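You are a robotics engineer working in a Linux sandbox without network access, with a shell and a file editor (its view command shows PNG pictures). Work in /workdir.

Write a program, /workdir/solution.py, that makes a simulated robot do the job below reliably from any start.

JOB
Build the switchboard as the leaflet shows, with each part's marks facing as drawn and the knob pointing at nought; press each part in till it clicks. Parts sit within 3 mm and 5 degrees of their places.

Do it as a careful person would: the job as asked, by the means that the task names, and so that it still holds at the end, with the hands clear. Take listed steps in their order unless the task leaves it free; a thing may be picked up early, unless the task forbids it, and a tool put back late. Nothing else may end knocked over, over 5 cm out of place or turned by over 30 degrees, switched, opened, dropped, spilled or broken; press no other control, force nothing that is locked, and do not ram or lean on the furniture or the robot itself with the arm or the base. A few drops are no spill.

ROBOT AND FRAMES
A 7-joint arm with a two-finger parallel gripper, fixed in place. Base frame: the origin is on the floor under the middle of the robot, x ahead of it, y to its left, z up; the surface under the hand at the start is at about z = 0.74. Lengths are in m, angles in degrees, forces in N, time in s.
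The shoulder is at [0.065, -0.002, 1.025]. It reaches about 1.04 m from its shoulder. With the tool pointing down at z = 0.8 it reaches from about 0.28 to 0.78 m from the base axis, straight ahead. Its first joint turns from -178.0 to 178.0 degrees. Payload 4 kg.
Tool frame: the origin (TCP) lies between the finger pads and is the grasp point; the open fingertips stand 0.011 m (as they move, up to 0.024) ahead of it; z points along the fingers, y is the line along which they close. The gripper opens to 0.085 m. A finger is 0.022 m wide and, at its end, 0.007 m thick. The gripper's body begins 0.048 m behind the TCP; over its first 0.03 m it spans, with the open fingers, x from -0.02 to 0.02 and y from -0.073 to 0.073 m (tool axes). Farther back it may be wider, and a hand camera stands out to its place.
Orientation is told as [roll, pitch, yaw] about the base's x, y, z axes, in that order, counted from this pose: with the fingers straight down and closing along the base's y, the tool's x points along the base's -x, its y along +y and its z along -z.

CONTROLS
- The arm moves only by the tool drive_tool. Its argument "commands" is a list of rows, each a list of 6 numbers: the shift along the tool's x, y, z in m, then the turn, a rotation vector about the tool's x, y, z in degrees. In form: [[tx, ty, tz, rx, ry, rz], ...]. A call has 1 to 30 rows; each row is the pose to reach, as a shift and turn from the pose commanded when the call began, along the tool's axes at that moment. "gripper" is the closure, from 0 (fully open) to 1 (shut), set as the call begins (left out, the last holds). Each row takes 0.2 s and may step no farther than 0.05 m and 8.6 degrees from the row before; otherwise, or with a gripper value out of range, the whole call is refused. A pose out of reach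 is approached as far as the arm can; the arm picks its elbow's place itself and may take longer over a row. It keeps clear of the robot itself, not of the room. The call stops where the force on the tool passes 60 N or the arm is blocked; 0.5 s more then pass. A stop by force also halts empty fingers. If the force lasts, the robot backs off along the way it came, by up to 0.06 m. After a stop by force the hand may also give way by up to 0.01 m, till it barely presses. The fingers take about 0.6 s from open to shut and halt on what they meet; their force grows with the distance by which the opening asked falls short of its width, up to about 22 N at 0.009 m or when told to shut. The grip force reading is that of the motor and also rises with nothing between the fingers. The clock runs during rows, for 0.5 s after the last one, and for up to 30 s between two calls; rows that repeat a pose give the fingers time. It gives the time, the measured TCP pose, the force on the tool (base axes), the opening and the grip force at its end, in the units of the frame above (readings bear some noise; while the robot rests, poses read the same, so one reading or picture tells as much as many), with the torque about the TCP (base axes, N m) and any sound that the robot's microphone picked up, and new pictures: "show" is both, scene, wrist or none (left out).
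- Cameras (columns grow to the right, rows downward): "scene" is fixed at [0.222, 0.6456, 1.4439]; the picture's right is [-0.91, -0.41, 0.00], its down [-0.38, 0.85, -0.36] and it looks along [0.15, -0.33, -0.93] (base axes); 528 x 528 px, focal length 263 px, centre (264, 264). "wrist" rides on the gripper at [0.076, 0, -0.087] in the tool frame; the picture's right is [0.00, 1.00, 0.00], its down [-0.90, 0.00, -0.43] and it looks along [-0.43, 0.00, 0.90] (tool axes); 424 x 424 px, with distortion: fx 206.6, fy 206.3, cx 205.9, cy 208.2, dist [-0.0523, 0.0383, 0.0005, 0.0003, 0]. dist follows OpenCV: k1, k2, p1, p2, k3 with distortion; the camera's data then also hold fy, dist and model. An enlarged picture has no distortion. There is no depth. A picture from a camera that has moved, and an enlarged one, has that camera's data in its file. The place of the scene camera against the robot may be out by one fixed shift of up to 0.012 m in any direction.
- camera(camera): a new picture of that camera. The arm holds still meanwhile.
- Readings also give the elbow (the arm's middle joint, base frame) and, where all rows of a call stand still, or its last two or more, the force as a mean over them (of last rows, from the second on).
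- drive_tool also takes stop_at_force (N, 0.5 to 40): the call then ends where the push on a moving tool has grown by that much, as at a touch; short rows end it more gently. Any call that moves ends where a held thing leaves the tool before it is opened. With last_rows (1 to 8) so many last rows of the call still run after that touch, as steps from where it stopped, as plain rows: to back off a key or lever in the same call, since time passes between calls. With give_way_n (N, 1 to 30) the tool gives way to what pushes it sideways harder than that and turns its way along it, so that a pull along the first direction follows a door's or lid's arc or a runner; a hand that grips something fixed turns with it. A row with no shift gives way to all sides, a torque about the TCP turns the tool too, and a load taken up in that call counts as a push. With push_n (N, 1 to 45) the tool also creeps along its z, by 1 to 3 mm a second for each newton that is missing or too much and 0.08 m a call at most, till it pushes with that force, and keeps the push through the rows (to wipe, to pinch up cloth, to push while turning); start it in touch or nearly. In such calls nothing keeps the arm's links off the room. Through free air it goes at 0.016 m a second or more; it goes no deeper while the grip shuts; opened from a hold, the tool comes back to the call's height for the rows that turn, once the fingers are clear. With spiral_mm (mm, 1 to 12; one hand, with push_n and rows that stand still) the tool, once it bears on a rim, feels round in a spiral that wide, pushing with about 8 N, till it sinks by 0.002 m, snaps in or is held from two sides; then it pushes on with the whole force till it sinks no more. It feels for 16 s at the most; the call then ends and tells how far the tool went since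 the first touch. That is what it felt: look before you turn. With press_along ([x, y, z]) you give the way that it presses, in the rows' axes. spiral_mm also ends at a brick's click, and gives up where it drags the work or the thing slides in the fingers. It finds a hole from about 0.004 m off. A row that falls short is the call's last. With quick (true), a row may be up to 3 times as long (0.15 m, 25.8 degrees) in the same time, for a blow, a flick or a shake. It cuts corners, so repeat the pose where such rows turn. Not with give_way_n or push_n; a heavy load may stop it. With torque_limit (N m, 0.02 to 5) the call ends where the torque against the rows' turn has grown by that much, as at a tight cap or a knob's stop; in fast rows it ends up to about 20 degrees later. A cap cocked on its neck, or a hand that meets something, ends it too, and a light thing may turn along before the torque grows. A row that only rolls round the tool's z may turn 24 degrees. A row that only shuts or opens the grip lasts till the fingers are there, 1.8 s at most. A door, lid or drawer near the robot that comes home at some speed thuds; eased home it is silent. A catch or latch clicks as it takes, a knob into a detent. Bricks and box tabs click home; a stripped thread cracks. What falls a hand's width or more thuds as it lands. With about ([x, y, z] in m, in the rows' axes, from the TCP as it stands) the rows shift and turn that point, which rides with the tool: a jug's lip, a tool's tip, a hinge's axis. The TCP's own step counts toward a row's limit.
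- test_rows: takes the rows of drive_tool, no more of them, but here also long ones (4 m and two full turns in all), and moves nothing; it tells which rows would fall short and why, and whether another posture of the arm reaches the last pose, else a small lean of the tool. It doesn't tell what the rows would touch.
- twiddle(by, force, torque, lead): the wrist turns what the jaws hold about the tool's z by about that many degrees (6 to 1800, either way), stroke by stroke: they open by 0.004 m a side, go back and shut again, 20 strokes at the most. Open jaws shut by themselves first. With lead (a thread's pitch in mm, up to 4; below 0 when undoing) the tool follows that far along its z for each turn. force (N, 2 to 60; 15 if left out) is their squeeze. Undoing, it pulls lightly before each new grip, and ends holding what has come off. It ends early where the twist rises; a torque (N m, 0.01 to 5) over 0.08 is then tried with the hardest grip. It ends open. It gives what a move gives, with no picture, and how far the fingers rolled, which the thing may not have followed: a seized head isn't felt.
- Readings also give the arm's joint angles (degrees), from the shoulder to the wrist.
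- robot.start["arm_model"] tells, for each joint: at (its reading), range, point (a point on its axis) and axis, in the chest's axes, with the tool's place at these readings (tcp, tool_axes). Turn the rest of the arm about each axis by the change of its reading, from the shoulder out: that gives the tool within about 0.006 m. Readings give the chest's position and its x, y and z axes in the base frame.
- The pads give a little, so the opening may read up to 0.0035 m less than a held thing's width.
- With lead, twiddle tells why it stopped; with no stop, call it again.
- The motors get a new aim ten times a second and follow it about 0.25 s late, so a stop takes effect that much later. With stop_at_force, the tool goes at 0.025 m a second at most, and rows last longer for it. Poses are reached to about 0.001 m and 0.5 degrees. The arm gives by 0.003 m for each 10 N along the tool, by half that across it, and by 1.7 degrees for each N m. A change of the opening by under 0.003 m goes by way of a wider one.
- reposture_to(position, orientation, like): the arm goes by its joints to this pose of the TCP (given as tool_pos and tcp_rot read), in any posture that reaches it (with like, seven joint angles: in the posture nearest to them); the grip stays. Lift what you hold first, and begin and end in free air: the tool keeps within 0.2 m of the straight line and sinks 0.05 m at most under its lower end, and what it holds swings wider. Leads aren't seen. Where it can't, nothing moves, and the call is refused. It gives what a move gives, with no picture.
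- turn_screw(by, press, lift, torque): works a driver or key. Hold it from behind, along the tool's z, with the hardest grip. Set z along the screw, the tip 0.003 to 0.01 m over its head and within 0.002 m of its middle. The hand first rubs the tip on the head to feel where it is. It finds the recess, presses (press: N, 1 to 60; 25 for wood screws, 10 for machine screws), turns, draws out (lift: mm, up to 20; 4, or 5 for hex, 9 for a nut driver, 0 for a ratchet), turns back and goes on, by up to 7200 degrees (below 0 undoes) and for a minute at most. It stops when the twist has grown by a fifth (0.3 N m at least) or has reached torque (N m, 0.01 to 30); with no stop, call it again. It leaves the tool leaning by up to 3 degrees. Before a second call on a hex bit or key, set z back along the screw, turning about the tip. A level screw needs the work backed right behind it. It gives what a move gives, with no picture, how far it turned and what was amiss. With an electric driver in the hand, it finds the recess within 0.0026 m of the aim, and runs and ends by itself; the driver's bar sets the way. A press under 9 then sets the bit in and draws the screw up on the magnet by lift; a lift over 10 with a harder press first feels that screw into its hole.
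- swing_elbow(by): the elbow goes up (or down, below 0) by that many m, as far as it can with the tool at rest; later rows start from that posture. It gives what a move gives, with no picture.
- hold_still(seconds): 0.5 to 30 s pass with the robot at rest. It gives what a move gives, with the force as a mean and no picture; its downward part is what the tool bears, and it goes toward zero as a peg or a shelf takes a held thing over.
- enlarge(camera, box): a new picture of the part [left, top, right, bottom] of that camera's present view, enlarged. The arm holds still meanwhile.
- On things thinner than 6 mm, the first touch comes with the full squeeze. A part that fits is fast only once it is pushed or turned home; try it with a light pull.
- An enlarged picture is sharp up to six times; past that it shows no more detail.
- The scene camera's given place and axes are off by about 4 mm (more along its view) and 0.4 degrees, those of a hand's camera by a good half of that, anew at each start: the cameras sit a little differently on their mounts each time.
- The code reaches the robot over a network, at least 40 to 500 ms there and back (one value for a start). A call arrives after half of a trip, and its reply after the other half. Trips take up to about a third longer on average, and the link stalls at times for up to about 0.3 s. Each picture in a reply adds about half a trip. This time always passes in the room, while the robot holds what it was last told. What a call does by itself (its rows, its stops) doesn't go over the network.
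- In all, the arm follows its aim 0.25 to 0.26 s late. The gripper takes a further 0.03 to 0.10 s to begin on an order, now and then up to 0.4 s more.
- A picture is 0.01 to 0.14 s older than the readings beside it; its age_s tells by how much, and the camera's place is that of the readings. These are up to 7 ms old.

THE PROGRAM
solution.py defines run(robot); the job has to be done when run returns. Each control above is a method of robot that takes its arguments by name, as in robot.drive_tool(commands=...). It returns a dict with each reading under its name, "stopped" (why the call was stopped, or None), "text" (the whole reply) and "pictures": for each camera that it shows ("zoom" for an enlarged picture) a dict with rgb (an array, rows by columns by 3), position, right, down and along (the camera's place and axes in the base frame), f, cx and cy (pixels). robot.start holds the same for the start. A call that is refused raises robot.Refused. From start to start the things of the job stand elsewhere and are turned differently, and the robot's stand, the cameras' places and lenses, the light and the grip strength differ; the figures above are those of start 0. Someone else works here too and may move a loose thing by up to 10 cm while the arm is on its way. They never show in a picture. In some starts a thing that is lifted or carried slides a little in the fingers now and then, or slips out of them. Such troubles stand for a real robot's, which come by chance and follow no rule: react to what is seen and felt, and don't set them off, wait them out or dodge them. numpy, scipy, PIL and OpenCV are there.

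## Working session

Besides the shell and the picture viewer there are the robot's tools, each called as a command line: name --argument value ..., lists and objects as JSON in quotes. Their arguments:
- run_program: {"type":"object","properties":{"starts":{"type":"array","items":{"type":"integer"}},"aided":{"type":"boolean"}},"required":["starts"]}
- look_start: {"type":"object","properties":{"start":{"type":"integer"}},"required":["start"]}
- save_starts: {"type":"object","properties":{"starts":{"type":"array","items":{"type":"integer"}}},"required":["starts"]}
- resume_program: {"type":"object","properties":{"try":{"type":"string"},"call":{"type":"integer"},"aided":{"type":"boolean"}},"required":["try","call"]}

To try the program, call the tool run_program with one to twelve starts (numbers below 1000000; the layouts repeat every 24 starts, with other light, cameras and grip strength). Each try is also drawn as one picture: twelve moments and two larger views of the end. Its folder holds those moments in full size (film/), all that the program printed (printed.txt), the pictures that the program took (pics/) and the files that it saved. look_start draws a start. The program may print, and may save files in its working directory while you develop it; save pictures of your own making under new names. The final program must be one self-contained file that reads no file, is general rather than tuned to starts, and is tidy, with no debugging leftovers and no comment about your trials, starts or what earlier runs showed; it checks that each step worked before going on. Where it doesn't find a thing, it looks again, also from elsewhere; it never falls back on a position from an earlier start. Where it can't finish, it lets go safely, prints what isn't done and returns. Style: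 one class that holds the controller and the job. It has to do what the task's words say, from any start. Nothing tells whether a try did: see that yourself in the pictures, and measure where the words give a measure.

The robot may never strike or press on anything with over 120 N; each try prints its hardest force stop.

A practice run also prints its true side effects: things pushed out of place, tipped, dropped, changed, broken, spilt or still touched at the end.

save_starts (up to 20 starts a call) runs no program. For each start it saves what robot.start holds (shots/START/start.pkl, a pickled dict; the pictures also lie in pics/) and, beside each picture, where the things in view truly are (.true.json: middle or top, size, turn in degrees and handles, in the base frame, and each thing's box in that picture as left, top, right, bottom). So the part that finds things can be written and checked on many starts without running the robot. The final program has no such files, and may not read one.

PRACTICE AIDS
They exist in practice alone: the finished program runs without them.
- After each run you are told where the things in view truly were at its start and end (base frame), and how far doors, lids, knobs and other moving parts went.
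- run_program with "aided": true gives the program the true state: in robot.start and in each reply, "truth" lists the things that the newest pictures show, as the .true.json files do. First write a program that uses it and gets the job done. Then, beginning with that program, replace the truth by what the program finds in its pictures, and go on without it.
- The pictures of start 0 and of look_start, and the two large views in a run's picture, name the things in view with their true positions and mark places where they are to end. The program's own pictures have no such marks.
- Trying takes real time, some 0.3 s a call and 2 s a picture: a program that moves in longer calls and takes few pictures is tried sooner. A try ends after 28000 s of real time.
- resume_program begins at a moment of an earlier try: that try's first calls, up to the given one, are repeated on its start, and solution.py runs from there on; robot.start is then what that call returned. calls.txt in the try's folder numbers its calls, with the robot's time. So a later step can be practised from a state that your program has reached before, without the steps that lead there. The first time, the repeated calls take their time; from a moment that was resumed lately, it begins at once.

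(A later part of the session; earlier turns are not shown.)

run_program --starts '[112,113,114,115,116,117,118,119,120,121,122,123]'

```text
start 112: the program ran to its end; ended at 1017 s after 547 calls; force stops 0; side effects: none; picture: runs/033_start112/film.png
truly, at the start (base frame, m): green earth terminal middle [0.602, -0.328, 0.748], turned 114.0 degrees; blue neutral terminal middle [0.478, 0.028, 0.748], turned 165.0 degrees; grid frame middle [0.813, 0.227, 0.745], turned -93.0 degrees; socket module middle [0.542, 0.137, 0.757], turned -37.0 degrees; rocker switch middle [0.65, 0.239, 0.759], turned -93.0 degrees; rocker switch middle [0.645, 0.184, 0.759], turned -92.0 degrees; fan regulator middle [0.546, 0.426, 0.762], turned 54.0 degrees; rocker switch middle [0.617, 0.131, 0.759], turned -116.0 degrees; rocker switch middle [0.499, 0.247, 0.759], turned 39.0 degrees; fuse module middle [0.446, 0.204, 0.757], turned -179.0 degrees; red indicator middle [0.839, -0.121, 0.759], turned -143.0 degrees; bell push middle [0.387, -0.142, 0.76], turned -9.0 degrees; usb module middle [0.444, -0.173, 0.757], turned -15.0 degrees; usb module middle [0.545, -0.259, 0.757], turned 167.0 degrees; rocker switch middle [0.321, 0.051, 0.759], turned 34.0 degrees; socket module middle [0.502, -0.351, 0.757], turned -159.0 degrees
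truly, at the end (base frame, m): grid frame middle [0.645, -0.05, 0.784], turned -90.0 degrees; socket module middle [0.608, -0.118, 0.781], turned -90.0 degrees; rocker switch middle [0.683, -0.129, 0.783], turned -90.0 degrees; rocker switch middle [0.683, -0.106, 0.783], turned -90.0 degrees; fan regulator middle [0.683, -0.072, 0.786], turned -90.0 degrees; rocker switch middle [0.682, -0.039, 0.783], turned -90.0 degrees; rocker switch middle [0.682, -0.016, 0.783], turned -90.0 degrees; fuse module middle [0.607, 0.029, 0.781], turned 90.0 degrees; red indicator middle [0.607, 0.006, 0.782], turned -90.0 degrees; bell push middle [0.607, -0.016, 0.783], turned 90.0 degrees; usb module middle [0.608, -0.061, 0.781], turned -90.0 degrees; usb module middle [0.607, -0.039, 0.781], turned -90.0 degrees; rocker switch middle [0.608, -0.084, 0.783], turned -90.0 degrees; socket module middle [0.682, 0.018, 0.781], turned -90.0 degrees; regulator knob middle [0.683, -0.072, 0.807], turned -90.0 degrees; fuse carrier middle [0.608, 0.029, 0.797], turned 90.0 degrees
The switchboard is built.

start 113: the program ran to its end; ended at 1003 s after 565 calls; force stops 0; side effects: none; picture: runs/033_start113/film.png
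truly, at the start (base frame, m): green earth terminal middle [0.371, 0.015, 0.748], turned -71.0 degrees; blue neutral terminal middle [0.789, -0.022, 0.748], turned 112.0 degrees; grid frame middle [0.755, 0.33, 0.745], turned -92.0 degrees; socket module middle [0.439, 0.31, 0.757], turned -116.0 degrees; rocker switch middle [0.599, 0.285, 0.759], turned -119.0 degrees; rocker switch middle [0.537, 0.193, 0.759], turned -169.0 degrees; fan regulator middle [0.7, 0.16, 0.762], turned 96.0 degrees; rocker switch middle [0.628, 0.124, 0.759], turned 146.0 degrees; rocker switch middle [0.388, 0.171, 0.759], turned 23.0 degrees; fuse module middle [0.425, -0.104, 0.757], turned 1.0 degrees; red indicator middle [0.453, 0.025, 0.759], turned 46.0 degrees; bell push middle [0.651, -0.276, 0.76], turned -124.0 degrees; usb module middle [0.67, -0.337, 0.757], turned 175.0 degrees; usb module middle [0.545, -0.481, 0.757], turned 69.0 degrees; rocker switch middle [0.411, 0.089, 0.759], turned -46.0 degrees; socket module middle [0.456, -0.21, 0.757], turned 57.0 degrees
truly, at the end (base frame, m): grid frame middle [0.645, -0.05, 0.784], turned -90.0 degrees; socket module middle [0.607, -0.118, 0.781], turned -90.0 degrees; rocker switch middle [0.607, -0.084, 0.783], turned -90.0 degrees; rocker switch middle [0.682, -0.107, 0.783], turned -90.0 degrees; fan regulator middle [0.682, -0.073, 0.786], turned -90.0 degrees; rocker switch middle [0.682, -0.129, 0.783], turned -90.0 degrees; rocker switch middle [0.682, -0.039, 0.783], turned -90.0 degrees; fuse module middle [0.607, 0.028, 0.781], turned 90.0 degrees; red indicator middle [0.607, 0.006, 0.782], turned 90.0 degrees; bell push middle [0.607, -0.017, 0.783], turned -90.0 degrees; usb module middle [0.607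, -0.039, 0.781], turned -90.0 degrees; usb module middle [0.607, -0.062, 0.781], turned -90.0 degrees; rocker switch middle [0.682, -0.017, 0.783], turned -90.0 degrees; socket module middle [0.682, 0.017, 0.781], turned -90.0 degrees; regulator knob middle [0.682, -0.073, 0.807], turned -89.0 degrees; fuse carrier middle [0.608, 0.028, 0.797], turned 90.0 degrees
The switchboard is built.

start 114: the program ran to its end; ended at 1187 s after 605 calls; force stops 0; side effects: none; picture: runs/033_start114/film.png
truly, at the start (base frame, m): green earth terminal middle [0.377, 0.44, 0.748], turned 144.0 degrees; blue neutral terminal middle [0.675, 0.235, 0.748], turned -97.0 degrees; grid frame middle [0.503, 0.674, 0.745], turned -66.0 degrees; socket module middle [0.268, 0.604, 0.757], turned -106.0 degrees; rocker switch middle [0.361, 0.549, 0.759], turned -71.0 degrees; rocker switch middle [0.42, 0.541, 0.759], turned 137.0 degrees; fan regulator middle [0.225, 0.49, 0.762], turned 151.0 degrees; rocker switch middle [0.437, 0.497, 0.759], turned -43.0 degrees; rocker switch middle [0.296, 0.465, 0.759], turned -144.0 degrees; fuse module middle [0.47, 0.288, 0.757], turned 64.0 degrees; red indicator middle [0.495, 0.212, 0.759], turned 93.0 degrees; bell push middle [0.722, 0.308, 0.76], turned -155.0 degrees; usb module middle [0.539, 0.153, 0.757], turned 50.0 degrees; usb module middle [0.549, 0.258, 0.757], turned -178.0 degrees; rocker switch middle [0.382, 0.278, 0.759], turned 50.0 degrees; socket module middle [0.779, 0.235, 0.757], turned -88.0 degrees
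truly, at the end (base frame, m): grid frame middle [0.597, 0.385, 0.784], turned -45.0 degrees; socket module middle [0.576, 0.46, 0.781], turned -45.0 degrees; rocker switch middle [0.68, 0.356, 0.783], turned -45.0 degrees; rocker switch middle [0.595, 0.335, 0.783], turned -45.0 degrees; fan regulator middle [0.64, 0.396, 0.786], turned -45.0 degrees; rocker switch middle [0.664, 0.372, 0.783], turned -45.0 degrees; rocker switch middle [0.616, 0.42, 0.783], turned -45.0 degrees; fuse module middle [0.515, 0.415, 0.781], turned 135.0 degrees; red indicator middle [0.531, 0.399, 0.782], turned 135.0 degrees; bell push middle [0.547, 0.383, 0.783], turned -45.0 degrees; usb module middle [0.579, 0.351, 0.781], turned -45.0 degrees; usb module middle [0.563, 0.367, 0.781], turned -45.0 degrees; rocker switch middle [0.6, 0.436, 0.783], turned -45.0 degrees; socket module middle [0.619, 0.311, 0.781], turned -45.0 degrees; regulator knob middle [0.64, 0.396, 0.807], turned -45.0 degrees; fuse carrier middle [0.515, 0.415, 0.797], turned -45.0 degrees
The switchboard is built.

start 115: the program ran to its end; ended at 976 s after 552 calls; force stops 0; side effects: none; picture: runs/033_start115/film.png
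truly, at the start (base frame, m): green earth terminal middle [0.459, -0.103, 0.748], turned -32.0 degrees; blue neutral terminal middle [0.802, -0.208, 0.748], turned 54.0 degrees; grid frame middle [0.858, 0.264, 0.745], turned -90.0 degrees; socket module middle [0.553, 0.062, 0.757], turned -63.0 degrees; rocker switch middle [0.676, 0.212, 0.759], turned -82.0 degrees; rocker switch middle [0.663, 0.154, 0.759], turned -73.0 degrees; fan regulator middle [0.476, 0.083, 0.762], turned -42.0 degrees; rocker switch middle [0.748, 0.077, 0.759], turned -107.0 degrees; rocker switch middle [0.6, 0.203, 0.759], turned -85.0 degrees; fuse module middle [0.846, -0.023, 0.757], turned -45.0 degrees; red indicator middle [0.486, -0.183, 0.759], turned 165.0 degrees; bell push middle [0.715, -0.265, 0.76], turned -125.0 degrees; usb module middle [0.518, -0.259, 0.757], turned -52.0 degrees; usb module middle [0.555, -0.386, 0.757], turned -171.0 degrees; rocker switch middle [0.343, 0.104, 0.759], turned 93.0 degrees; socket module middle [0.356, -0.278, 0.757], turned -148.0 degrees
truly, at the end (base frame, m): grid frame middle [0.645, -0.1, 0.784], turned -90.0 degrees; socket module middle [0.607, -0.168, 0.781], turned -90.0 degrees; rocker switch middle [0.682, -0.179, 0.783], turned -90.0 degrees; rocker switch middle [0.682, -0.157, 0.783], turned -90.0 degrees; fan regulator middle [0.682, -0.123, 0.786], turned -90.0 degrees; rocker switch middle [0.607, -0.134, 0.783], turned -90.0 degrees; rocker switch middle [0.682, -0.089, 0.783], turned -90.0 degrees; fuse module middle [0.607, -0.021, 0.781], turned -90.0 degrees; red indicator middle [0.607, -0.044, 0.782], turned -90.0 degrees; bell push middle [0.607, -0.066, 0.783], turned -90.0 degrees; usb module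 middle [0.607, -0.111, 0.781], turned -90.0 degrees; usb module middle [0.607, -0.089, 0.781], turned -90.0 degrees; rocker switch middle [0.682, -0.067, 0.783], turned -90.0 degrees; socket module middle [0.682, -0.033, 0.781], turned -90.0 degrees; regulator knob middle [0.682, -0.123, 0.807], turned -89.0 degrees; fuse carrier middle [0.607, -0.021, 0.797], turned 90.0 degrees
The switchboard is built.

start 116: the program ran to its end; ended at 900 s after 516 calls; force stops 0; side effects: none; picture: runs/033_start116/film.png
truly, at the start (base frame, m): green earth terminal middle [0.409, 0.25, 0.748], turned -152.0 degrees; blue neutral terminal middle [0.71, 0.244, 0.748], turned 45.0 degrees; grid frame middle [0.522, 0.685, 0.745], turned 133.0 degrees; socket module middle [0.217, 0.67, 0.757], turned -9.0 degrees; rocker switch middle [0.396, 0.623, 0.759], turned -57.0 degrees; rocker switch middle [0.454, 0.542, 0.759], turned -47.0 degrees; fan regulator middle [0.287, 0.499, 0.762], turned -146.0 degrees; rocker switch middle [0.405, 0.501, 0.759], turned -120.0 degrees; rocker switch middle [0.315, 0.566, 0.759], turned 52.0 degrees; fuse module middle [0.345, 0.291, 0.757], turned -76.0 degrees; red indicator middle [0.43, 0.376, 0.759], turned 27.0 degrees; bell push middle [0.709, 0.107, 0.76], turned 133.0 degrees; usb module middle [0.767, 0.517, 0.757], turned -55.0 degrees; usb module middle [0.499, 0.311, 0.757], turned 70.0 degrees; rocker switch middle [0.312, 0.419, 0.759], turned 12.0 degrees; socket module middle [0.496, 0.206, 0.757], turned 76.0 degrees
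truly, at the end (base frame, m): grid frame middle [0.598, 0.385, 0.784], turned -45.0 degrees; socket module middle [0.619, 0.311, 0.781], turned -45.0 degrees; rocker switch middle [0.595, 0.335, 0.783], turned -45.0 degrees; rocker switch middle [0.68, 0.356, 0.783], turned -45.0 degrees; fan regulator middle [0.64, 0.396, 0.786], turned -45.0 degrees; rocker switch middle [0.616, 0.42, 0.783], turned -45.0 degrees; rocker switch middle [0.664, 0.372, 0.783], turned -45.0 degrees; fuse module middle [0.515, 0.414, 0.781], turned -45.0 degrees; red indicator middle [0.531, 0.399, 0.782], turned -45.0 degrees; bell push middle [0.547, 0.383, 0.783], turned 135.0 degrees; usb module middle [0.563, 0.367, 0.781], turned -45.0 degrees; usb module middle [0.579, 0.351, 0.781], turned -45.0 degrees; rocker switch middle [0.6, 0.436, 0.783], turned -45.0 degrees; socket module middle [0.576, 0.46, 0.781], turned -44.0 degrees; regulator knob middle [0.64, 0.396, 0.807], turned -45.0 degrees; fuse carrier middle [0.516, 0.415, 0.797], turned 135.0 degrees
The switchboard is built.

start 117: the program ran to its end; ended at 878 s after 531 calls; force stops 0; side effects: none; picture: runs/033_start117/film.png
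truly, at the start (base frame, m): green earth terminal middle [0.651, -0.302, 0.748], turned -64.0 degrees; blue neutral terminal middle [0.509, 0.142, 0.748], turned 94.0 degrees; grid frame middle [0.803, 0.25, 0.745], turned -77.0 degrees; socket module middle [0.616, 0.397, 0.757], turned -118.0 degrees; rocker switch middle [0.653, 0.275, 0.759], turned -69.0 degrees; rocker switch middle [0.565, 0.179, 0.759], turned -92.0 degrees; fan regulator middle [0.489, 0.065, 0.762], turned -97.0 degrees; rocker switch middle [0.595, 0.121, 0.759], turned -156.0 degrees; rocker switch middle [0.452, 0.243, 0.759], turned 138.0 degrees; fuse module middle [0.82, 0.022, 0.757], turned 100.0 degrees; red indicator middle [0.515, -0.187, 0.759], turned 75.0 degrees; bell push middle [0.588, -0.397, 0.76], turned 61.0 degrees; usb module middle [0.467, -0.052, 0.757], turned 99.0 degrees; usb module middle [0.618, -0.245, 0.757], turned 79.0 degrees; rocker switch middle [0.411, 0.111, 0.759], turned -35.0 degrees; socket module middle [0.541, -0.262, 0.757], turned -130.0 degrees
truly, at the end (base frame, m): grid frame middle [0.645, -0.05, 0.784], turned -90.0 degrees; socket module middle [0.608, -0.118, 0.781], turned -90.0 degrees; rocker switch middle [0.608, -0.084, 0.783], turned -90.0 degrees; rocker switch middle [0.683, -0.106, 0.783], turned -90.0 degrees; fan regulator middle [0.683, -0.072, 0.786], turned -90.0 degrees; rocker switch middle [0.683, -0.129, 0.783], turned -90.0 degrees; rocker switch middle [0.682, -0.039, 0.783], turned -89.0 degrees; fuse module middle [0.607, 0.029, 0.781], turned 90.0 degrees; red indicator middle [0.607, 0.006, 0.782], turned 90.0 degrees; bell push middle [0.607, -0.016, 0.783], turned 90.0 degrees; usb module middle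 [0.608, -0.061, 0.781], turned -90.0 degrees; usb module middle [0.607, -0.039, 0.781], turned -90.0 degrees; rocker switch middle [0.682, -0.016, 0.783], turned -89.0 degrees; socket module middle [0.682, 0.018, 0.781], turned -90.0 degrees; regulator knob middle [0.683, -0.072, 0.807], turned -89.0 degrees; fuse carrier middle [0.608, 0.029, 0.797], turned 90.0 degrees
The switchboard is built.

start 118: the program ran to its end; ended at 1025 s after 560 calls; force stops 0; side effects: none; picture: runs/033_start118/film.png
truly, at the start (base frame, m): green earth terminal middle [0.336, 0.508, 0.748], turned 70.0 degrees; blue neutral terminal middle [0.461, 0.346, 0.748], turned -17.0 degrees; grid frame middle [0.407, 0.741, 0.745], turned -41.0 degrees; socket module middle [0.104, 0.579, 0.757], turned -6.0 degrees; rocker switch middle [0.278, 0.688, 0.759], turned -62.0 degrees; rocker switch middle [0.313, 0.64, 0.759], turned -37.0 degrees; fan regulator middle [0.183, 0.72, 0.762], turned 119.0 degrees; rocker switch middle [0.359, 0.599, 0.759], turned 128.0 degrees; rocker switch middle [0.182, 0.415, 0.759], turned -102.0 degrees; fuse module middle [0.168, 0.549, 0.757], turned -21.0 degrees; red indicator middle [0.651, 0.569, 0.759], turned -166.0 degrees; bell push middle [0.351, 0.373, 0.76], turned 98.0 degrees; usb module middle [0.523, 0.14, 0.757], turned -106.0 degrees; usb module middle [0.645, 0.313, 0.757], turned 95.0 degrees; rocker switch middle [0.245, 0.483, 0.759], turned -36.0 degrees; socket module middle [0.788, 0.106, 0.757], turned 35.0 degrees
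truly, at the end (base frame, m): grid frame middle [0.527, 0.456, 0.784], turned -45.0 degrees; socket module middle [0.506, 0.53, 0.781], turned -46.0 degrees; rocker switch middle [0.524, 0.406, 0.783], turned -45.0 degrees; rocker switch middle [0.609, 0.427, 0.783], turned -45.0 degrees; fan regulator middle [0.569, 0.467, 0.786], turned -45.0 degrees; rocker switch middle [0.593, 0.443, 0.783], turned -44.0 degrees; rocker switch middle [0.529, 0.507, 0.783], turned -45.0 degrees; fuse module middle [0.445, 0.485, 0.781], turned -45.0 degrees; red indicator middle [0.46, 0.469, 0.782], turned 135.0 degrees; bell push middle [0.476, 0.454, 0.783], turned 135.0 degrees; usb module middle [0.508, 0.422, 0.781], turned -45.0 degrees; usb module middle [0.492, 0.438, 0.781], turned -45.0 degrees; rocker switch middle [0.545, 0.491, 0.783], turned -45.0 degrees; socket module middle [0.548, 0.382, 0.781], turned -45.0 degrees; regulator knob middle [0.569, 0.467, 0.807], turned -44.0 degrees; fuse carrier middle [0.445, 0.486, 0.797], turned 135.0 degrees
The switchboard is built.

start 119: the program ran to its end; ended at 879 s after 513 calls; force stops 0; side effects: none; picture: runs/033_start119/film.png
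truly, at the start (base frame, m): green earth terminal middle [0.548, 0.096, 0.748], turned -9.0 degrees; blue neutral terminal middle [0.806, -0.1, 0.748], turned -20.0 degrees; grid frame middle [0.874, 0.242, 0.745], turned -106.0 degrees; socket module middle [0.714, 0.12, 0.757], turned 102.0 degrees; rocker switch middle [0.728, 0.191, 0.759], turned -89.0 degrees; rocker switch middle [0.622, 0.157, 0.759], turned 155.0 degrees; fan regulator middle [0.482, 0.061, 0.762], turned 102.0 degrees; rocker switch middle [0.746, 0.042, 0.759], turned 52.0 degrees; rocker switch middle [0.519, 0.229, 0.759], turned -68.0 degrees; fuse module middle [0.522, -0.064, 0.757], turned 171.0 degrees; red indicator middle [0.42, -0.153, 0.759], turned 134.0 degrees; bell push middle [0.774, -0.154, 0.76], turned -78.0 degrees; usb module middle [0.628, -0.41, 0.757], turned -10.0 degrees; usb module middle [0.451, -0.476, 0.757], turned 158.0 degrees; rocker switch middle [0.642, 0.092, 0.759], turned -79.0 degrees; socket module middle [0.527, -0.281, 0.757], turned -111.0 degrees
truly, at the end (base frame, m): grid frame middle [0.645, -0.1, 0.784], turned -90.0 degrees; socket module middle [0.607, -0.168, 0.781], turned -90.0 degrees; rocker switch middle [0.682, -0.179, 0.783], turned -91.0 degrees; rocker switch middle [0.683, -0.067, 0.783], turned -90.0 degrees; fan regulator middle [0.682, -0.123, 0.786], turned -90.0 degrees; rocker switch middle [0.682, -0.157, 0.783], turned -90.0 degrees; rocker switch middle [0.607, -0.134, 0.783], turned -91.0 degrees; fuse module middle [0.608, -0.021, 0.781], turned 90.0 degrees; red indicator middle [0.608, -0.044, 0.782], turned 90.0 degrees; bell push middle [0.608, -0.066, 0.783], turned -90.0 degrees; usb module middle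 [0.607, -0.089, 0.781], turned -90.0 degrees; usb module middle [0.607, -0.111, 0.781], turned -90.0 degrees; rocker switch middle [0.682, -0.089, 0.783], turned -90.0 degrees; socket module middle [0.683, -0.033, 0.781], turned -90.0 degrees; regulator knob middle [0.682, -0.123, 0.807], turned -91.0 degrees; fuse carrier middle [0.608, -0.021, 0.797], turned -90.0 degrees
The switchboard is built.

start 120: the program ran to its end; ended at 962 s after 583 calls; force stops 0; side effects: none; picture: runs/033_start120/film.png
truly, at the start (base frame, m): green earth terminal middle [0.252, 0.391, 0.748], turned 124.0 degrees; blue neutral terminal middle [0.428, 0.273, 0.748], turned 122.0 degrees; grid frame middle [0.439, 0.744, 0.745], turned -47.0 degrees; socket module middle [0.197, 0.538, 0.757], turned -169.0 degrees; rocker switch middle [0.342, 0.659, 0.759], turned -26.0 degrees; rocker switch middle [0.327, 0.544, 0.759], turned -78.0 degrees; fan regulator middle [0.391, 0.395, 0.762], turned -156.0 degrees; rocker switch middle [0.373, 0.497, 0.759], turned 103.0 degrees; rocker switch middle [0.244, 0.606, 0.759], turned 77.0 degrees; fuse module middle [0.509, 0.266, 0.757], turned 25.0 degrees; red indicator middle [0.59, 0.204, 0.759], turned 175.0 degrees; bell push middle [0.685, 0.487, 0.76], turned -49.0 degrees; usb module middle [0.655, 0.057, 0.757], turned 144.0 degrees; usb module middle [0.742, 0.472, 0.757], turned -13.0 degrees; rocker switch middle [0.265, 0.474, 0.759], turned 102.0 degrees; socket module middle [0.792, 0.135, 0.757], turned -103.0 degrees
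truly, at the end (base frame, m): grid frame middle [0.562, 0.421, 0.784], turned -45.0 degrees; socket module middle [0.541, 0.495, 0.781], turned -45.0 degrees; rocker switch middle [0.559, 0.37, 0.783], turned -44.0 degrees; rocker switch middle [0.628, 0.408, 0.783], turned -45.0 degrees; fan regulator middle [0.604, 0.431, 0.786], turned -45.0 degrees; rocker switch middle [0.581, 0.455, 0.783], turned -44.0 degrees; rocker switch middle [0.644, 0.392, 0.783], turned -45.0 degrees; fuse module middle [0.48, 0.45, 0.781], turned -45.0 degrees; red indicator middle [0.496, 0.434, 0.782], turned 135.0 degrees; bell push middle [0.512, 0.418, 0.783], turned -45.0 degrees; usb module middle [0.544, 0.386, 0.781], turned -45.0 degrees; usb module middle [0.528, 0.402, 0.781], turned -45.0 degrees; rocker switch middle [0.565, 0.471, 0.783], turned -45.0 degrees; socket module middle [0.583, 0.347, 0.781], turned -45.0 degrees; regulator knob middle [0.604, 0.431, 0.807], turned -45.0 degrees; fuse carrier middle [0.48, 0.45, 0.797], turned 135.0 degrees
The switchboard is built.

start 121: the program ran to its end; ended at 980 s after 530 calls; force stops 0; side effects: none; picture: runs/033_start121/film.png
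truly, at the start (base frame, m): green earth terminal middle [0.534, -0.344, 0.748], turned 173.0 degrees; blue neutral terminal middle [0.666, -0.242, 0.748], turned -117.0 degrees; grid frame middle [0.77, 0.205, 0.745], turned -96.0 degrees; socket module middle [0.434, 0.321, 0.757], turned 17.0 degrees; rocker switch middle [0.641, 0.261, 0.759], turned -43.0 degrees; rocker switch middle [0.571, 0.166, 0.759], turned -60.0 degrees; fan regulator middle [0.545, 0.33, 0.762], turned -94.0 degrees; rocker switch middle [0.643, 0.115, 0.759], turned 136.0 degrees; rocker switch middle [0.398, 0.156, 0.759], turned 107.0 degrees; fuse module middle [0.632, 0.363, 0.757], turned 14.0 degrees; red indicator middle [0.473, 0.053, 0.759], turned 161.0 degrees; bell push middle [0.615, -0.232, 0.76], turned -165.0 degrees; usb module middle [0.628, -0.313, 0.757], turned 176.0 degrees; usb module middle [0.464, -0.257, 0.757], turned 35.0 degrees; rocker switch middle [0.503, 0.178, 0.759], turned 31.0 degrees; socket module middle [0.854, -0.069, 0.757], turned 4.0 degrees
truly, at the end (base frame, m): grid frame middle [0.645, -0.05, 0.784], turned -90.0 degrees; socket module middle [0.683, 0.017, 0.781], turned -90.0 degrees; rocker switch middle [0.607, -0.084, 0.783], turned -89.0 degrees; rocker switch middle [0.682, -0.107, 0.783], turned -90.0 degrees; fan regulator middle [0.682, -0.073, 0.786], turned -90.0 degrees; rocker switch middle [0.682, -0.129, 0.783], turned -90.0 degrees; rocker switch middle [0.682, -0.017, 0.783], turned -90.0 degrees; fuse module middle [0.608, 0.029, 0.781], turned -90.0 degrees; red indicator middle [0.608, 0.006, 0.782], turned 90.0 degrees; bell push middle [0.607, -0.016, 0.783], turned -90.0 degrees; usb module middle [0.607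, -0.039, 0.781], turned -90.0 degrees; usb module middle [0.607, -0.061, 0.781], turned -90.0 degrees; rocker switch middle [0.682, -0.039, 0.783], turned -90.0 degrees; socket module middle [0.607, -0.118, 0.781], turned -90.0 degrees; regulator knob middle [0.682, -0.073, 0.807], turned -89.0 degrees; fuse carrier middle [0.608, 0.028, 0.797], turned 90.0 degrees
The switchboard is built.

start 122: the program ran to its end; ended at 1258 s after 735 calls; force stops 0; side effects: none; picture: runs/033_start122/film.png
truly, at the start (base frame, m): green earth terminal middle [0.874, -0.125, 0.748], turned 56.0 degrees; blue neutral terminal middle [0.505, -0.329, 0.748], turned 111.0 degrees; grid frame middle [0.792, 0.239, 0.745], turned -1.0 degrees; socket module middle [0.667, 0.406, 0.757], turned 54.0 degrees; rocker switch middle [0.582, 0.269, 0.759], turned -43.0 degrees; rocker switch middle [0.621, 0.196, 0.759], turned -93.0 degrees; fan regulator middle [0.491, 0.374, 0.762], turned 135.0 degrees; rocker switch middle [0.713, 0.127, 0.759], turned -89.0 degrees; rocker switch middle [0.347, 0.17, 0.759], turned 126.0 degrees; fuse module middle [0.465, 0.0, 0.757], turned 106.0 degrees; red indicator middle [0.46, -0.453, 0.759], turned 163.0 degrees; bell push middle [0.461, -0.047, 0.76], turned -100.0 degrees; usb module middle [0.776, 0.017, 0.757], turned -169.0 degrees; usb module middle [0.443, -0.133, 0.757], turned 133.0 degrees; rocker switch middle [0.556, 0.11, 0.759], turned -132.0 degrees; socket module middle [0.587, -0.318, 0.757], turned 173.0 degrees
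truly, at the end (base frame, m): grid frame middle [0.645, -0.05, 0.784], turned -90.0 degrees; socket module middle [0.683, 0.017, 0.781], turned -90.0 degrees; rocker switch middle [0.682, -0.107, 0.783], turned -90.0 degrees; rocker switch middle [0.682, -0.129, 0.783], turned -90.0 degrees; fan regulator middle [0.682, -0.073, 0.786], turned -90.0 degrees; rocker switch middle [0.607, -0.084, 0.783], turned -90.0 degrees; rocker switch middle [0.682, -0.017, 0.783], turned -90.0 degrees; fuse module middle [0.608, 0.029, 0.781], turned 90.0 degrees; red indicator middle [0.608, 0.006, 0.782], turned -91.0 degrees; bell push middle [0.607, -0.016, 0.783], turned -90.0 degrees; usb module middle [0.607, -0.039, 0.781], turned -89.0 degrees; usb module middle [0.607, -0.061, 0.781], turned -90.0 degrees; rocker switch middle [0.682, -0.039, 0.783], turned -90.0 degrees; socket module middle [0.607, -0.118, 0.781], turned -90.0 degrees; regulator knob middle [0.682, -0.073, 0.807], turned -89.0 degrees; fuse carrier middle [0.608, 0.029, 0.797], turned -90.0 degrees
The switchboard is built.

start 123: the program ran to its end; ended at 1034 s after 556 calls; force stops 0; side effects: none; picture: runs/033_start123/film.png
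truly, at the start (base frame, m): green earth terminal middle [0.767, -0.197, 0.748], turned -134.0 degrees; blue neutral terminal middle [0.72, -0.314, 0.748], turned 76.0 degrees; grid frame middle [0.786, 0.179, 0.745], turned 97.0 degrees; socket module middle [0.854, -0.07, 0.757], turned 160.0 degrees; rocker switch middle [0.511, 0.018, 0.759], turned -106.0 degrees; rocker switch middle [0.596, 0.112, 0.759], turned -104.0 degrees; fan regulator middle [0.492, -0.044, 0.762], turned 21.0 degrees; rocker switch middle [0.625, 0.052, 0.759], turned -75.0 degrees; rocker switch middle [0.361, 0.052, 0.759], turned 43.0 degrees; fuse module middle [0.396, 0.158, 0.757], turned -152.0 degrees; red indicator middle [0.543, -0.418, 0.759], turned -13.0 degrees; bell push middle [0.38, -0.279, 0.76], turned -109.0 degrees; usb module middle [0.468, -0.442, 0.757], turned 92.0 degrees; usb module middle [0.474, -0.208, 0.757], turned -142.0 degrees; rocker switch middle [0.4, -0.054, 0.759], turned -24.0 degrees; socket module middle [0.479, -0.284, 0.757], turned -50.0 degrees
truly, at the end (base frame, m): grid frame middle [0.645, -0.15, 0.784], turned -90.0 degrees; socket module middle [0.607, -0.218, 0.781], turned -90.0 degrees; rocker switch middle [0.682, -0.207, 0.783], turned -90.0 degrees; rocker switch middle [0.682, -0.229, 0.783], turned -90.0 degrees; fan regulator middle [0.682, -0.173, 0.786], turned -90.0 degrees; rocker switch middle [0.607, -0.184, 0.783], turned -90.0 degrees; rocker switch middle [0.682, -0.117, 0.783], turned -90.0 degrees; fuse module middle [0.608, -0.071, 0.781], turned 90.0 degrees; red indicator middle [0.608, -0.094, 0.782], turned 90.0 degrees; bell push middle [0.607, -0.116, 0.783], turned -90.0 degrees; usb module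 middle [0.607, -0.139, 0.781], turned -90.0 degrees; usb module middle [0.607, -0.161, 0.781], turned -90.0 degrees; rocker switch middle [0.682, -0.139, 0.783], turned -90.0 degrees; socket module middle [0.683, -0.083, 0.781], turned -90.0 degrees; regulator knob middle [0.682, -0.173, 0.807], turned -91.0 degrees; fuse carrier middle [0.608, -0.071, 0.797], turned 90.0 degrees
The switchboard is built.
```

View /workdir/runs/033_start122/film.png

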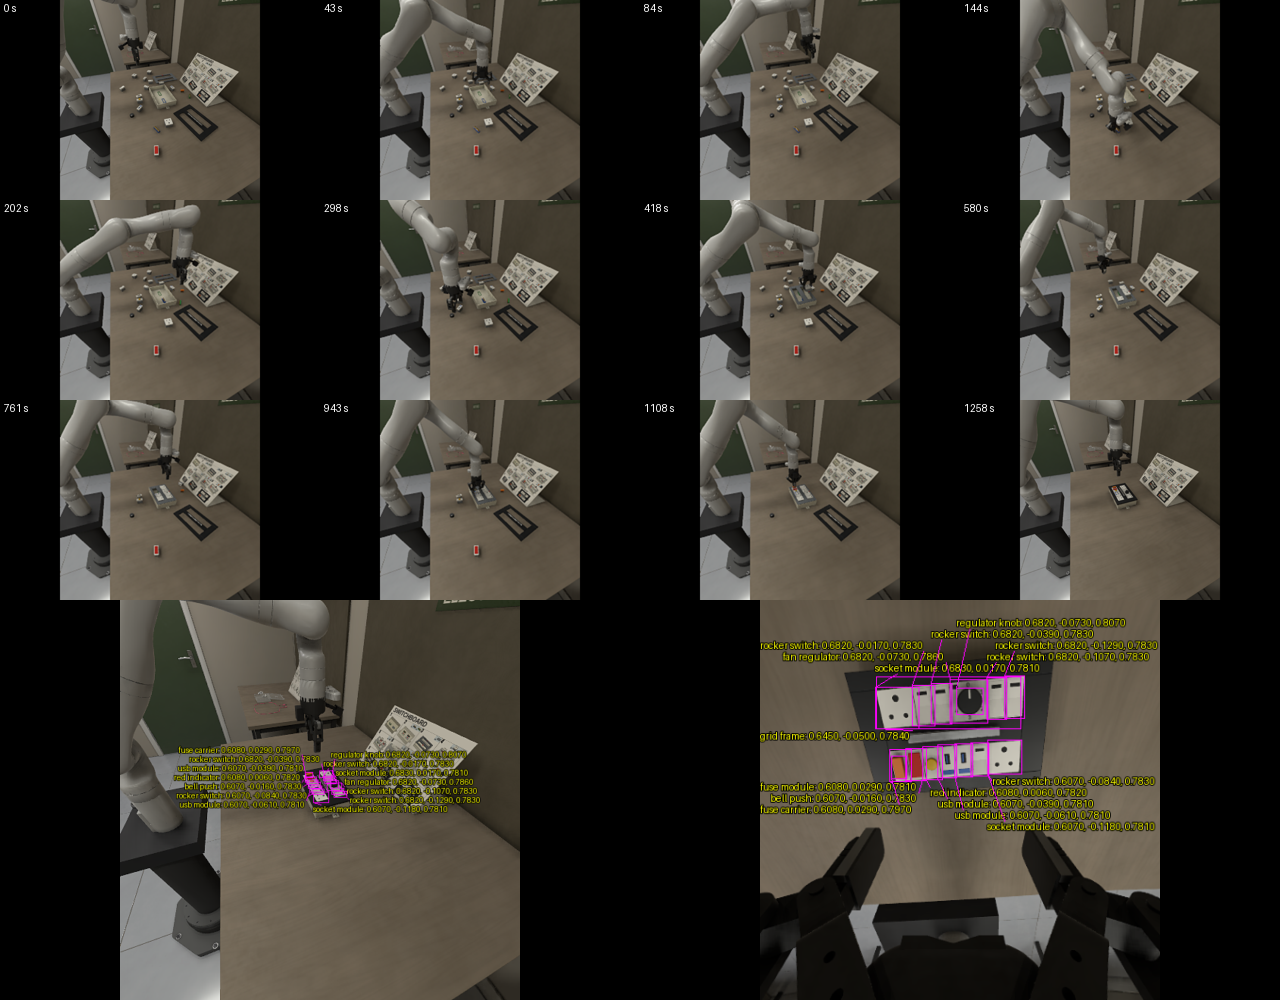

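View /workdir/dev/leaflet.png

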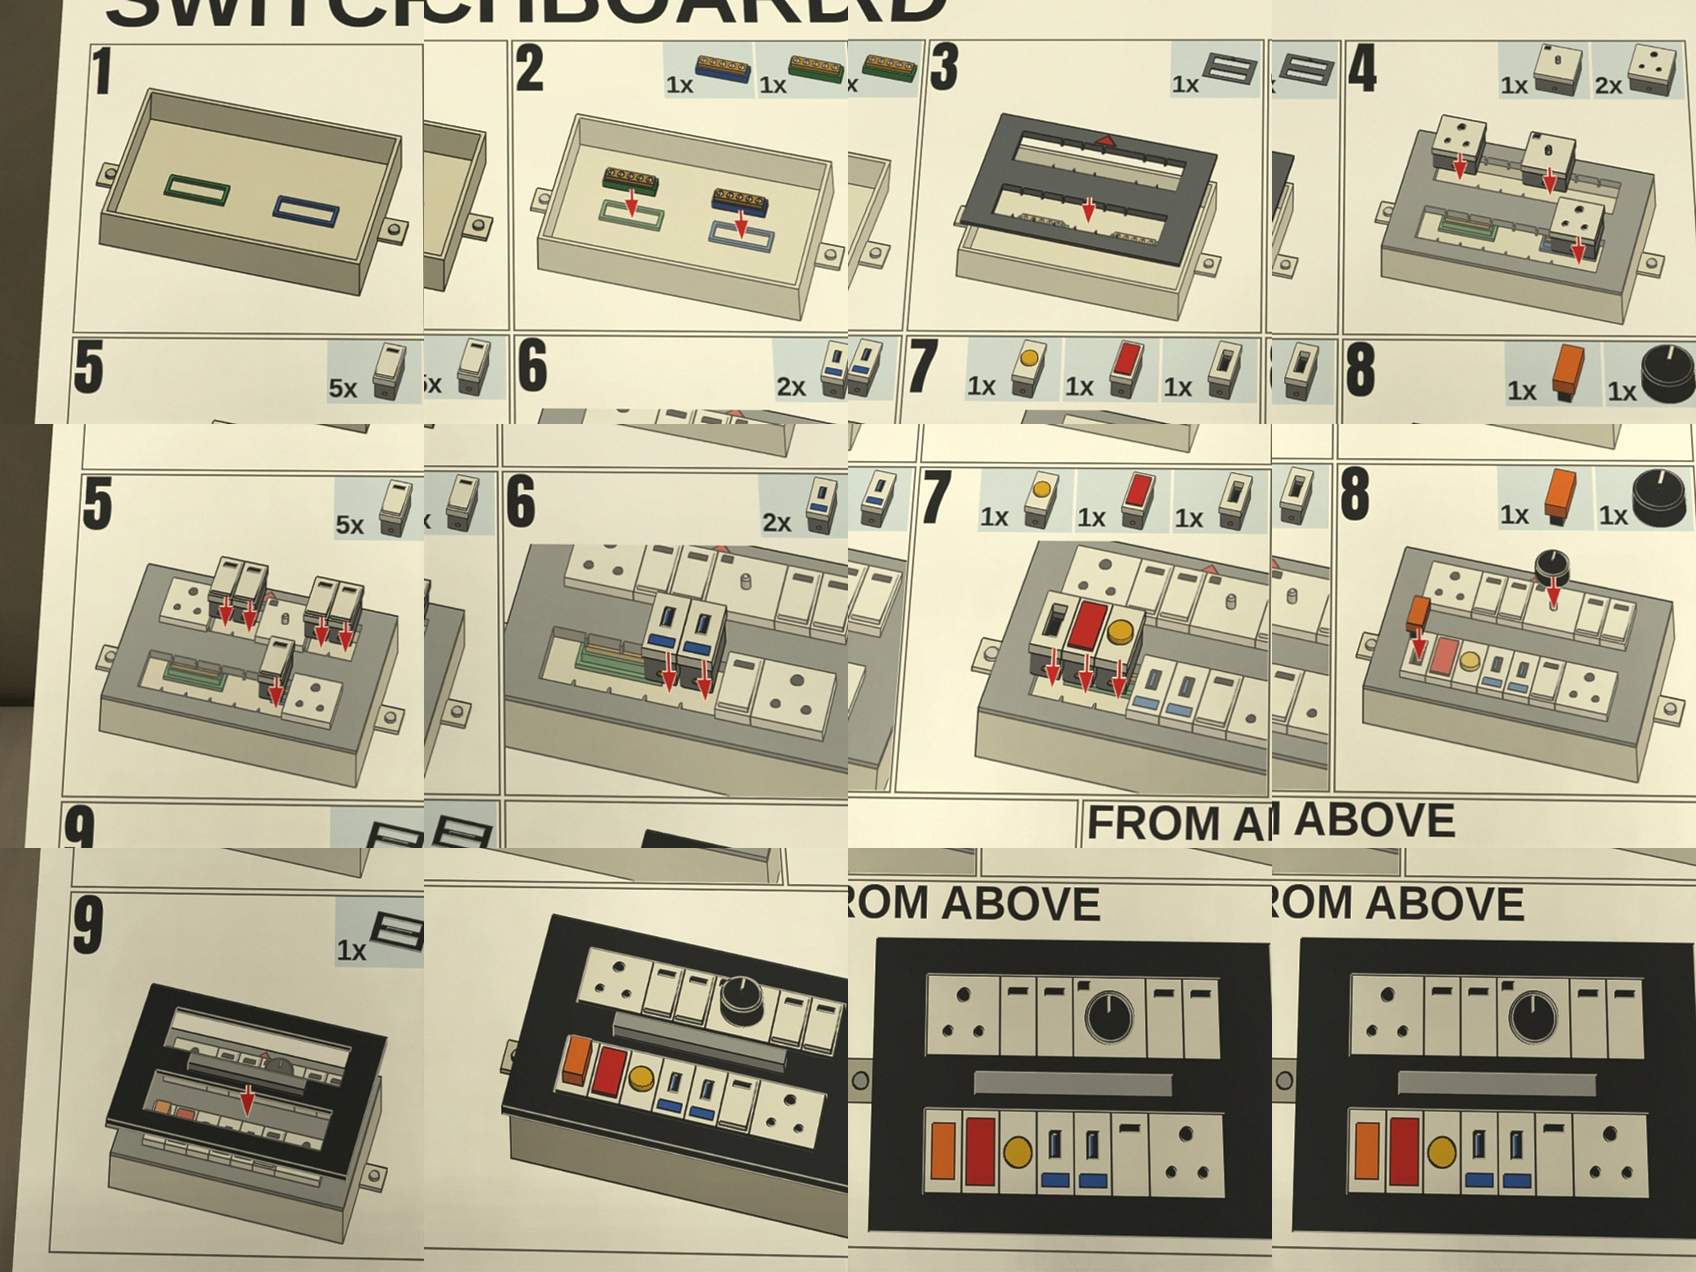

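```bash
cd /workdir; cp solution.py dev/sol_033.py; ls runs/033_start122 runs/033_start122/film; ls runs/033_start122/pics | tail -4; head -5 runs/033_start122/calls.txt | cut -c1-300; grep -n -i "left\|thud\|pop\|slip" runs/033_start122/calls.txt | cut -c1-200 | head
```

```text
runs/033_start122:
calls.txt
film
film.png
pics
printed.txt
solution.py

runs/033_start122/film:
00_0s.png
01_43s.png
02_84s.png
03_144s.png
04_202s.png
05_298s.png
06_418s.png
07_580s.png
08_761s.png
09_943s.png
10_1108s.png
11_1258s.png
782_zoom.json
782_zoom.png
793_zoom.json
793_zoom.png
1 6.6 s drive_tool
2 8.5 s drive_tool
3 10.5 s reposture_to
4 10.6 s enlarge
5 14.3 s drive_tool
```

```bash
cd /workdir; cat dev/mm.py; files=""; for d in runs/033_*; do files="$files $d/pics/$(ls $d/pics | grep png | sort -n | tail -1)"; done; python3 dev/mm.py dev/end033.png 4 400 $files; for d in runs/033_*; do echo $d $(awk '{print $4}' $d/calls.txt | sort | uniq -c | tr -s ' \n' ' '); done
```

```text
import sys,glob,numpy as np
from PIL import Image,ImageDraw
out=sys.argv[1]; cols=int(sys.argv[2]); sz=int(sys.argv[3]); fs=sys.argv[4:]
rows=(len(fs)+cols-1)//cols
M=Image.new('RGB',(cols*sz,rows*sz))
for i,f in enumerate(fs):
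    im=Image.open(f).convert('RGB'); k=sz/max(im.size); im=im.resize((int(im.size[0]*k),int(im.size[1]*k)),Image.LANCZOS)
    ImageDraw.Draw(im).text((2,2),f.split('/')[-1][:-4],fill=(255,255,0))
    M.paste(im,((i%cols)*sz,(i//cols)*sz))
M.save(out)
runs/033_start112 305 drive_tool 97 enlarge 4 hold_still 141 reposture_to
runs/033_start113 317 drive_tool 99 enlarge 5 hold_still 144 reposture_to
runs/033_start114 334 drive_tool 108 enlarge 8 hold_still 155 reposture_to
runs/033_start115 311 drive_tool 96 enlarge 5 hold_still 140 reposture_to
runs/033_start116 290 drive_tool 90 enlarge 4 hold_still 132 reposture_to
runs/033_start117 298 drive_tool 94 enlarge 4 hold_still 135 reposture_to
runs/033_start118 317 drive_tool 96 enlarge 4 hold_still 143 reposture_to
runs/033_start119 290 drive_tool 89 enlarge 3 hold_still 131 reposture_to
runs/033_start120 328 drive_tool 101 enlarge 6 hold_still 148 reposture_to
runs/033_start121 295 drive_tool 94 enlarge 4 hold_still 137 reposture_to
runs/033_start122 391 drive_tool 143 enlarge 7 hold_still 194 reposture_to
runs/033_start123 312 drive_tool 97 enlarge 5 hold_still 142 reposture_to
```

View /workdir/dev/end033.png

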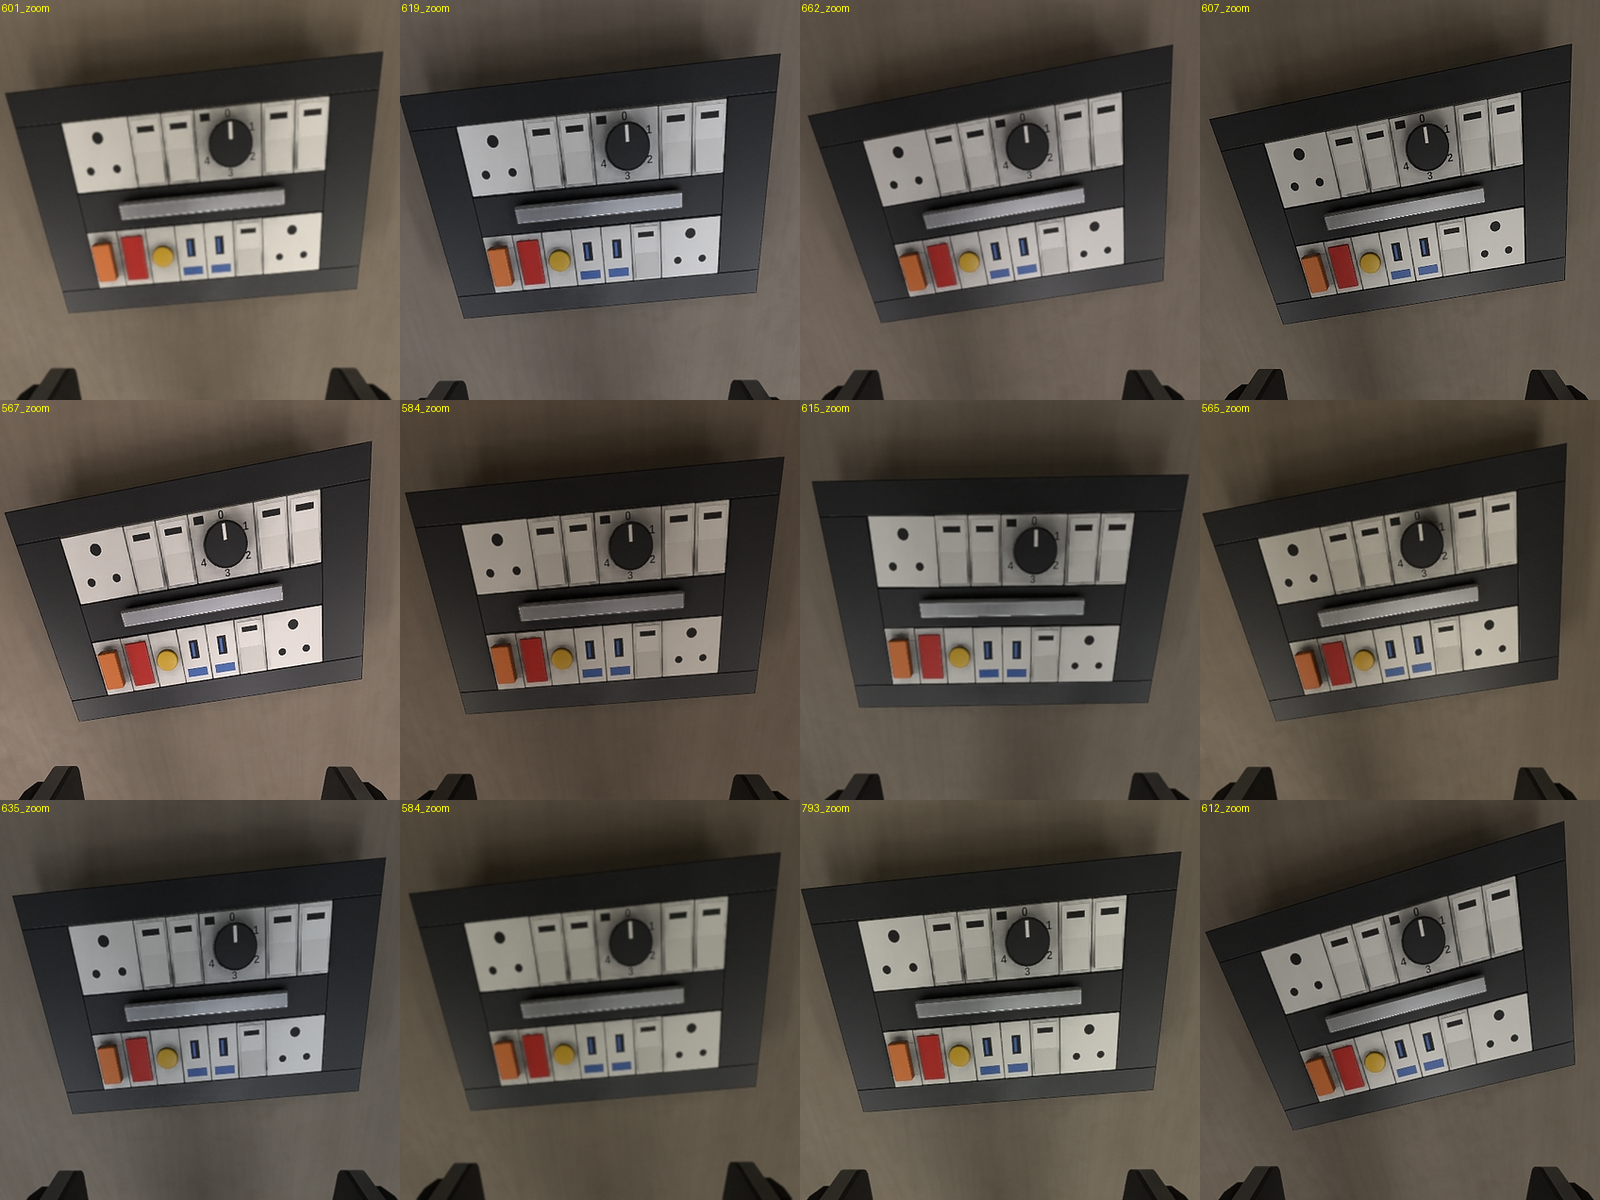

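```bash
cd /workdir; d=runs/033_start122; files=$(ls $d/pics | grep png | sort -n | sed -n 19,143p | sed "s#^#$d/pics/#"); python3 dev/mm.py dev/a.png 14 128 $files
```

```text
(no output)
```

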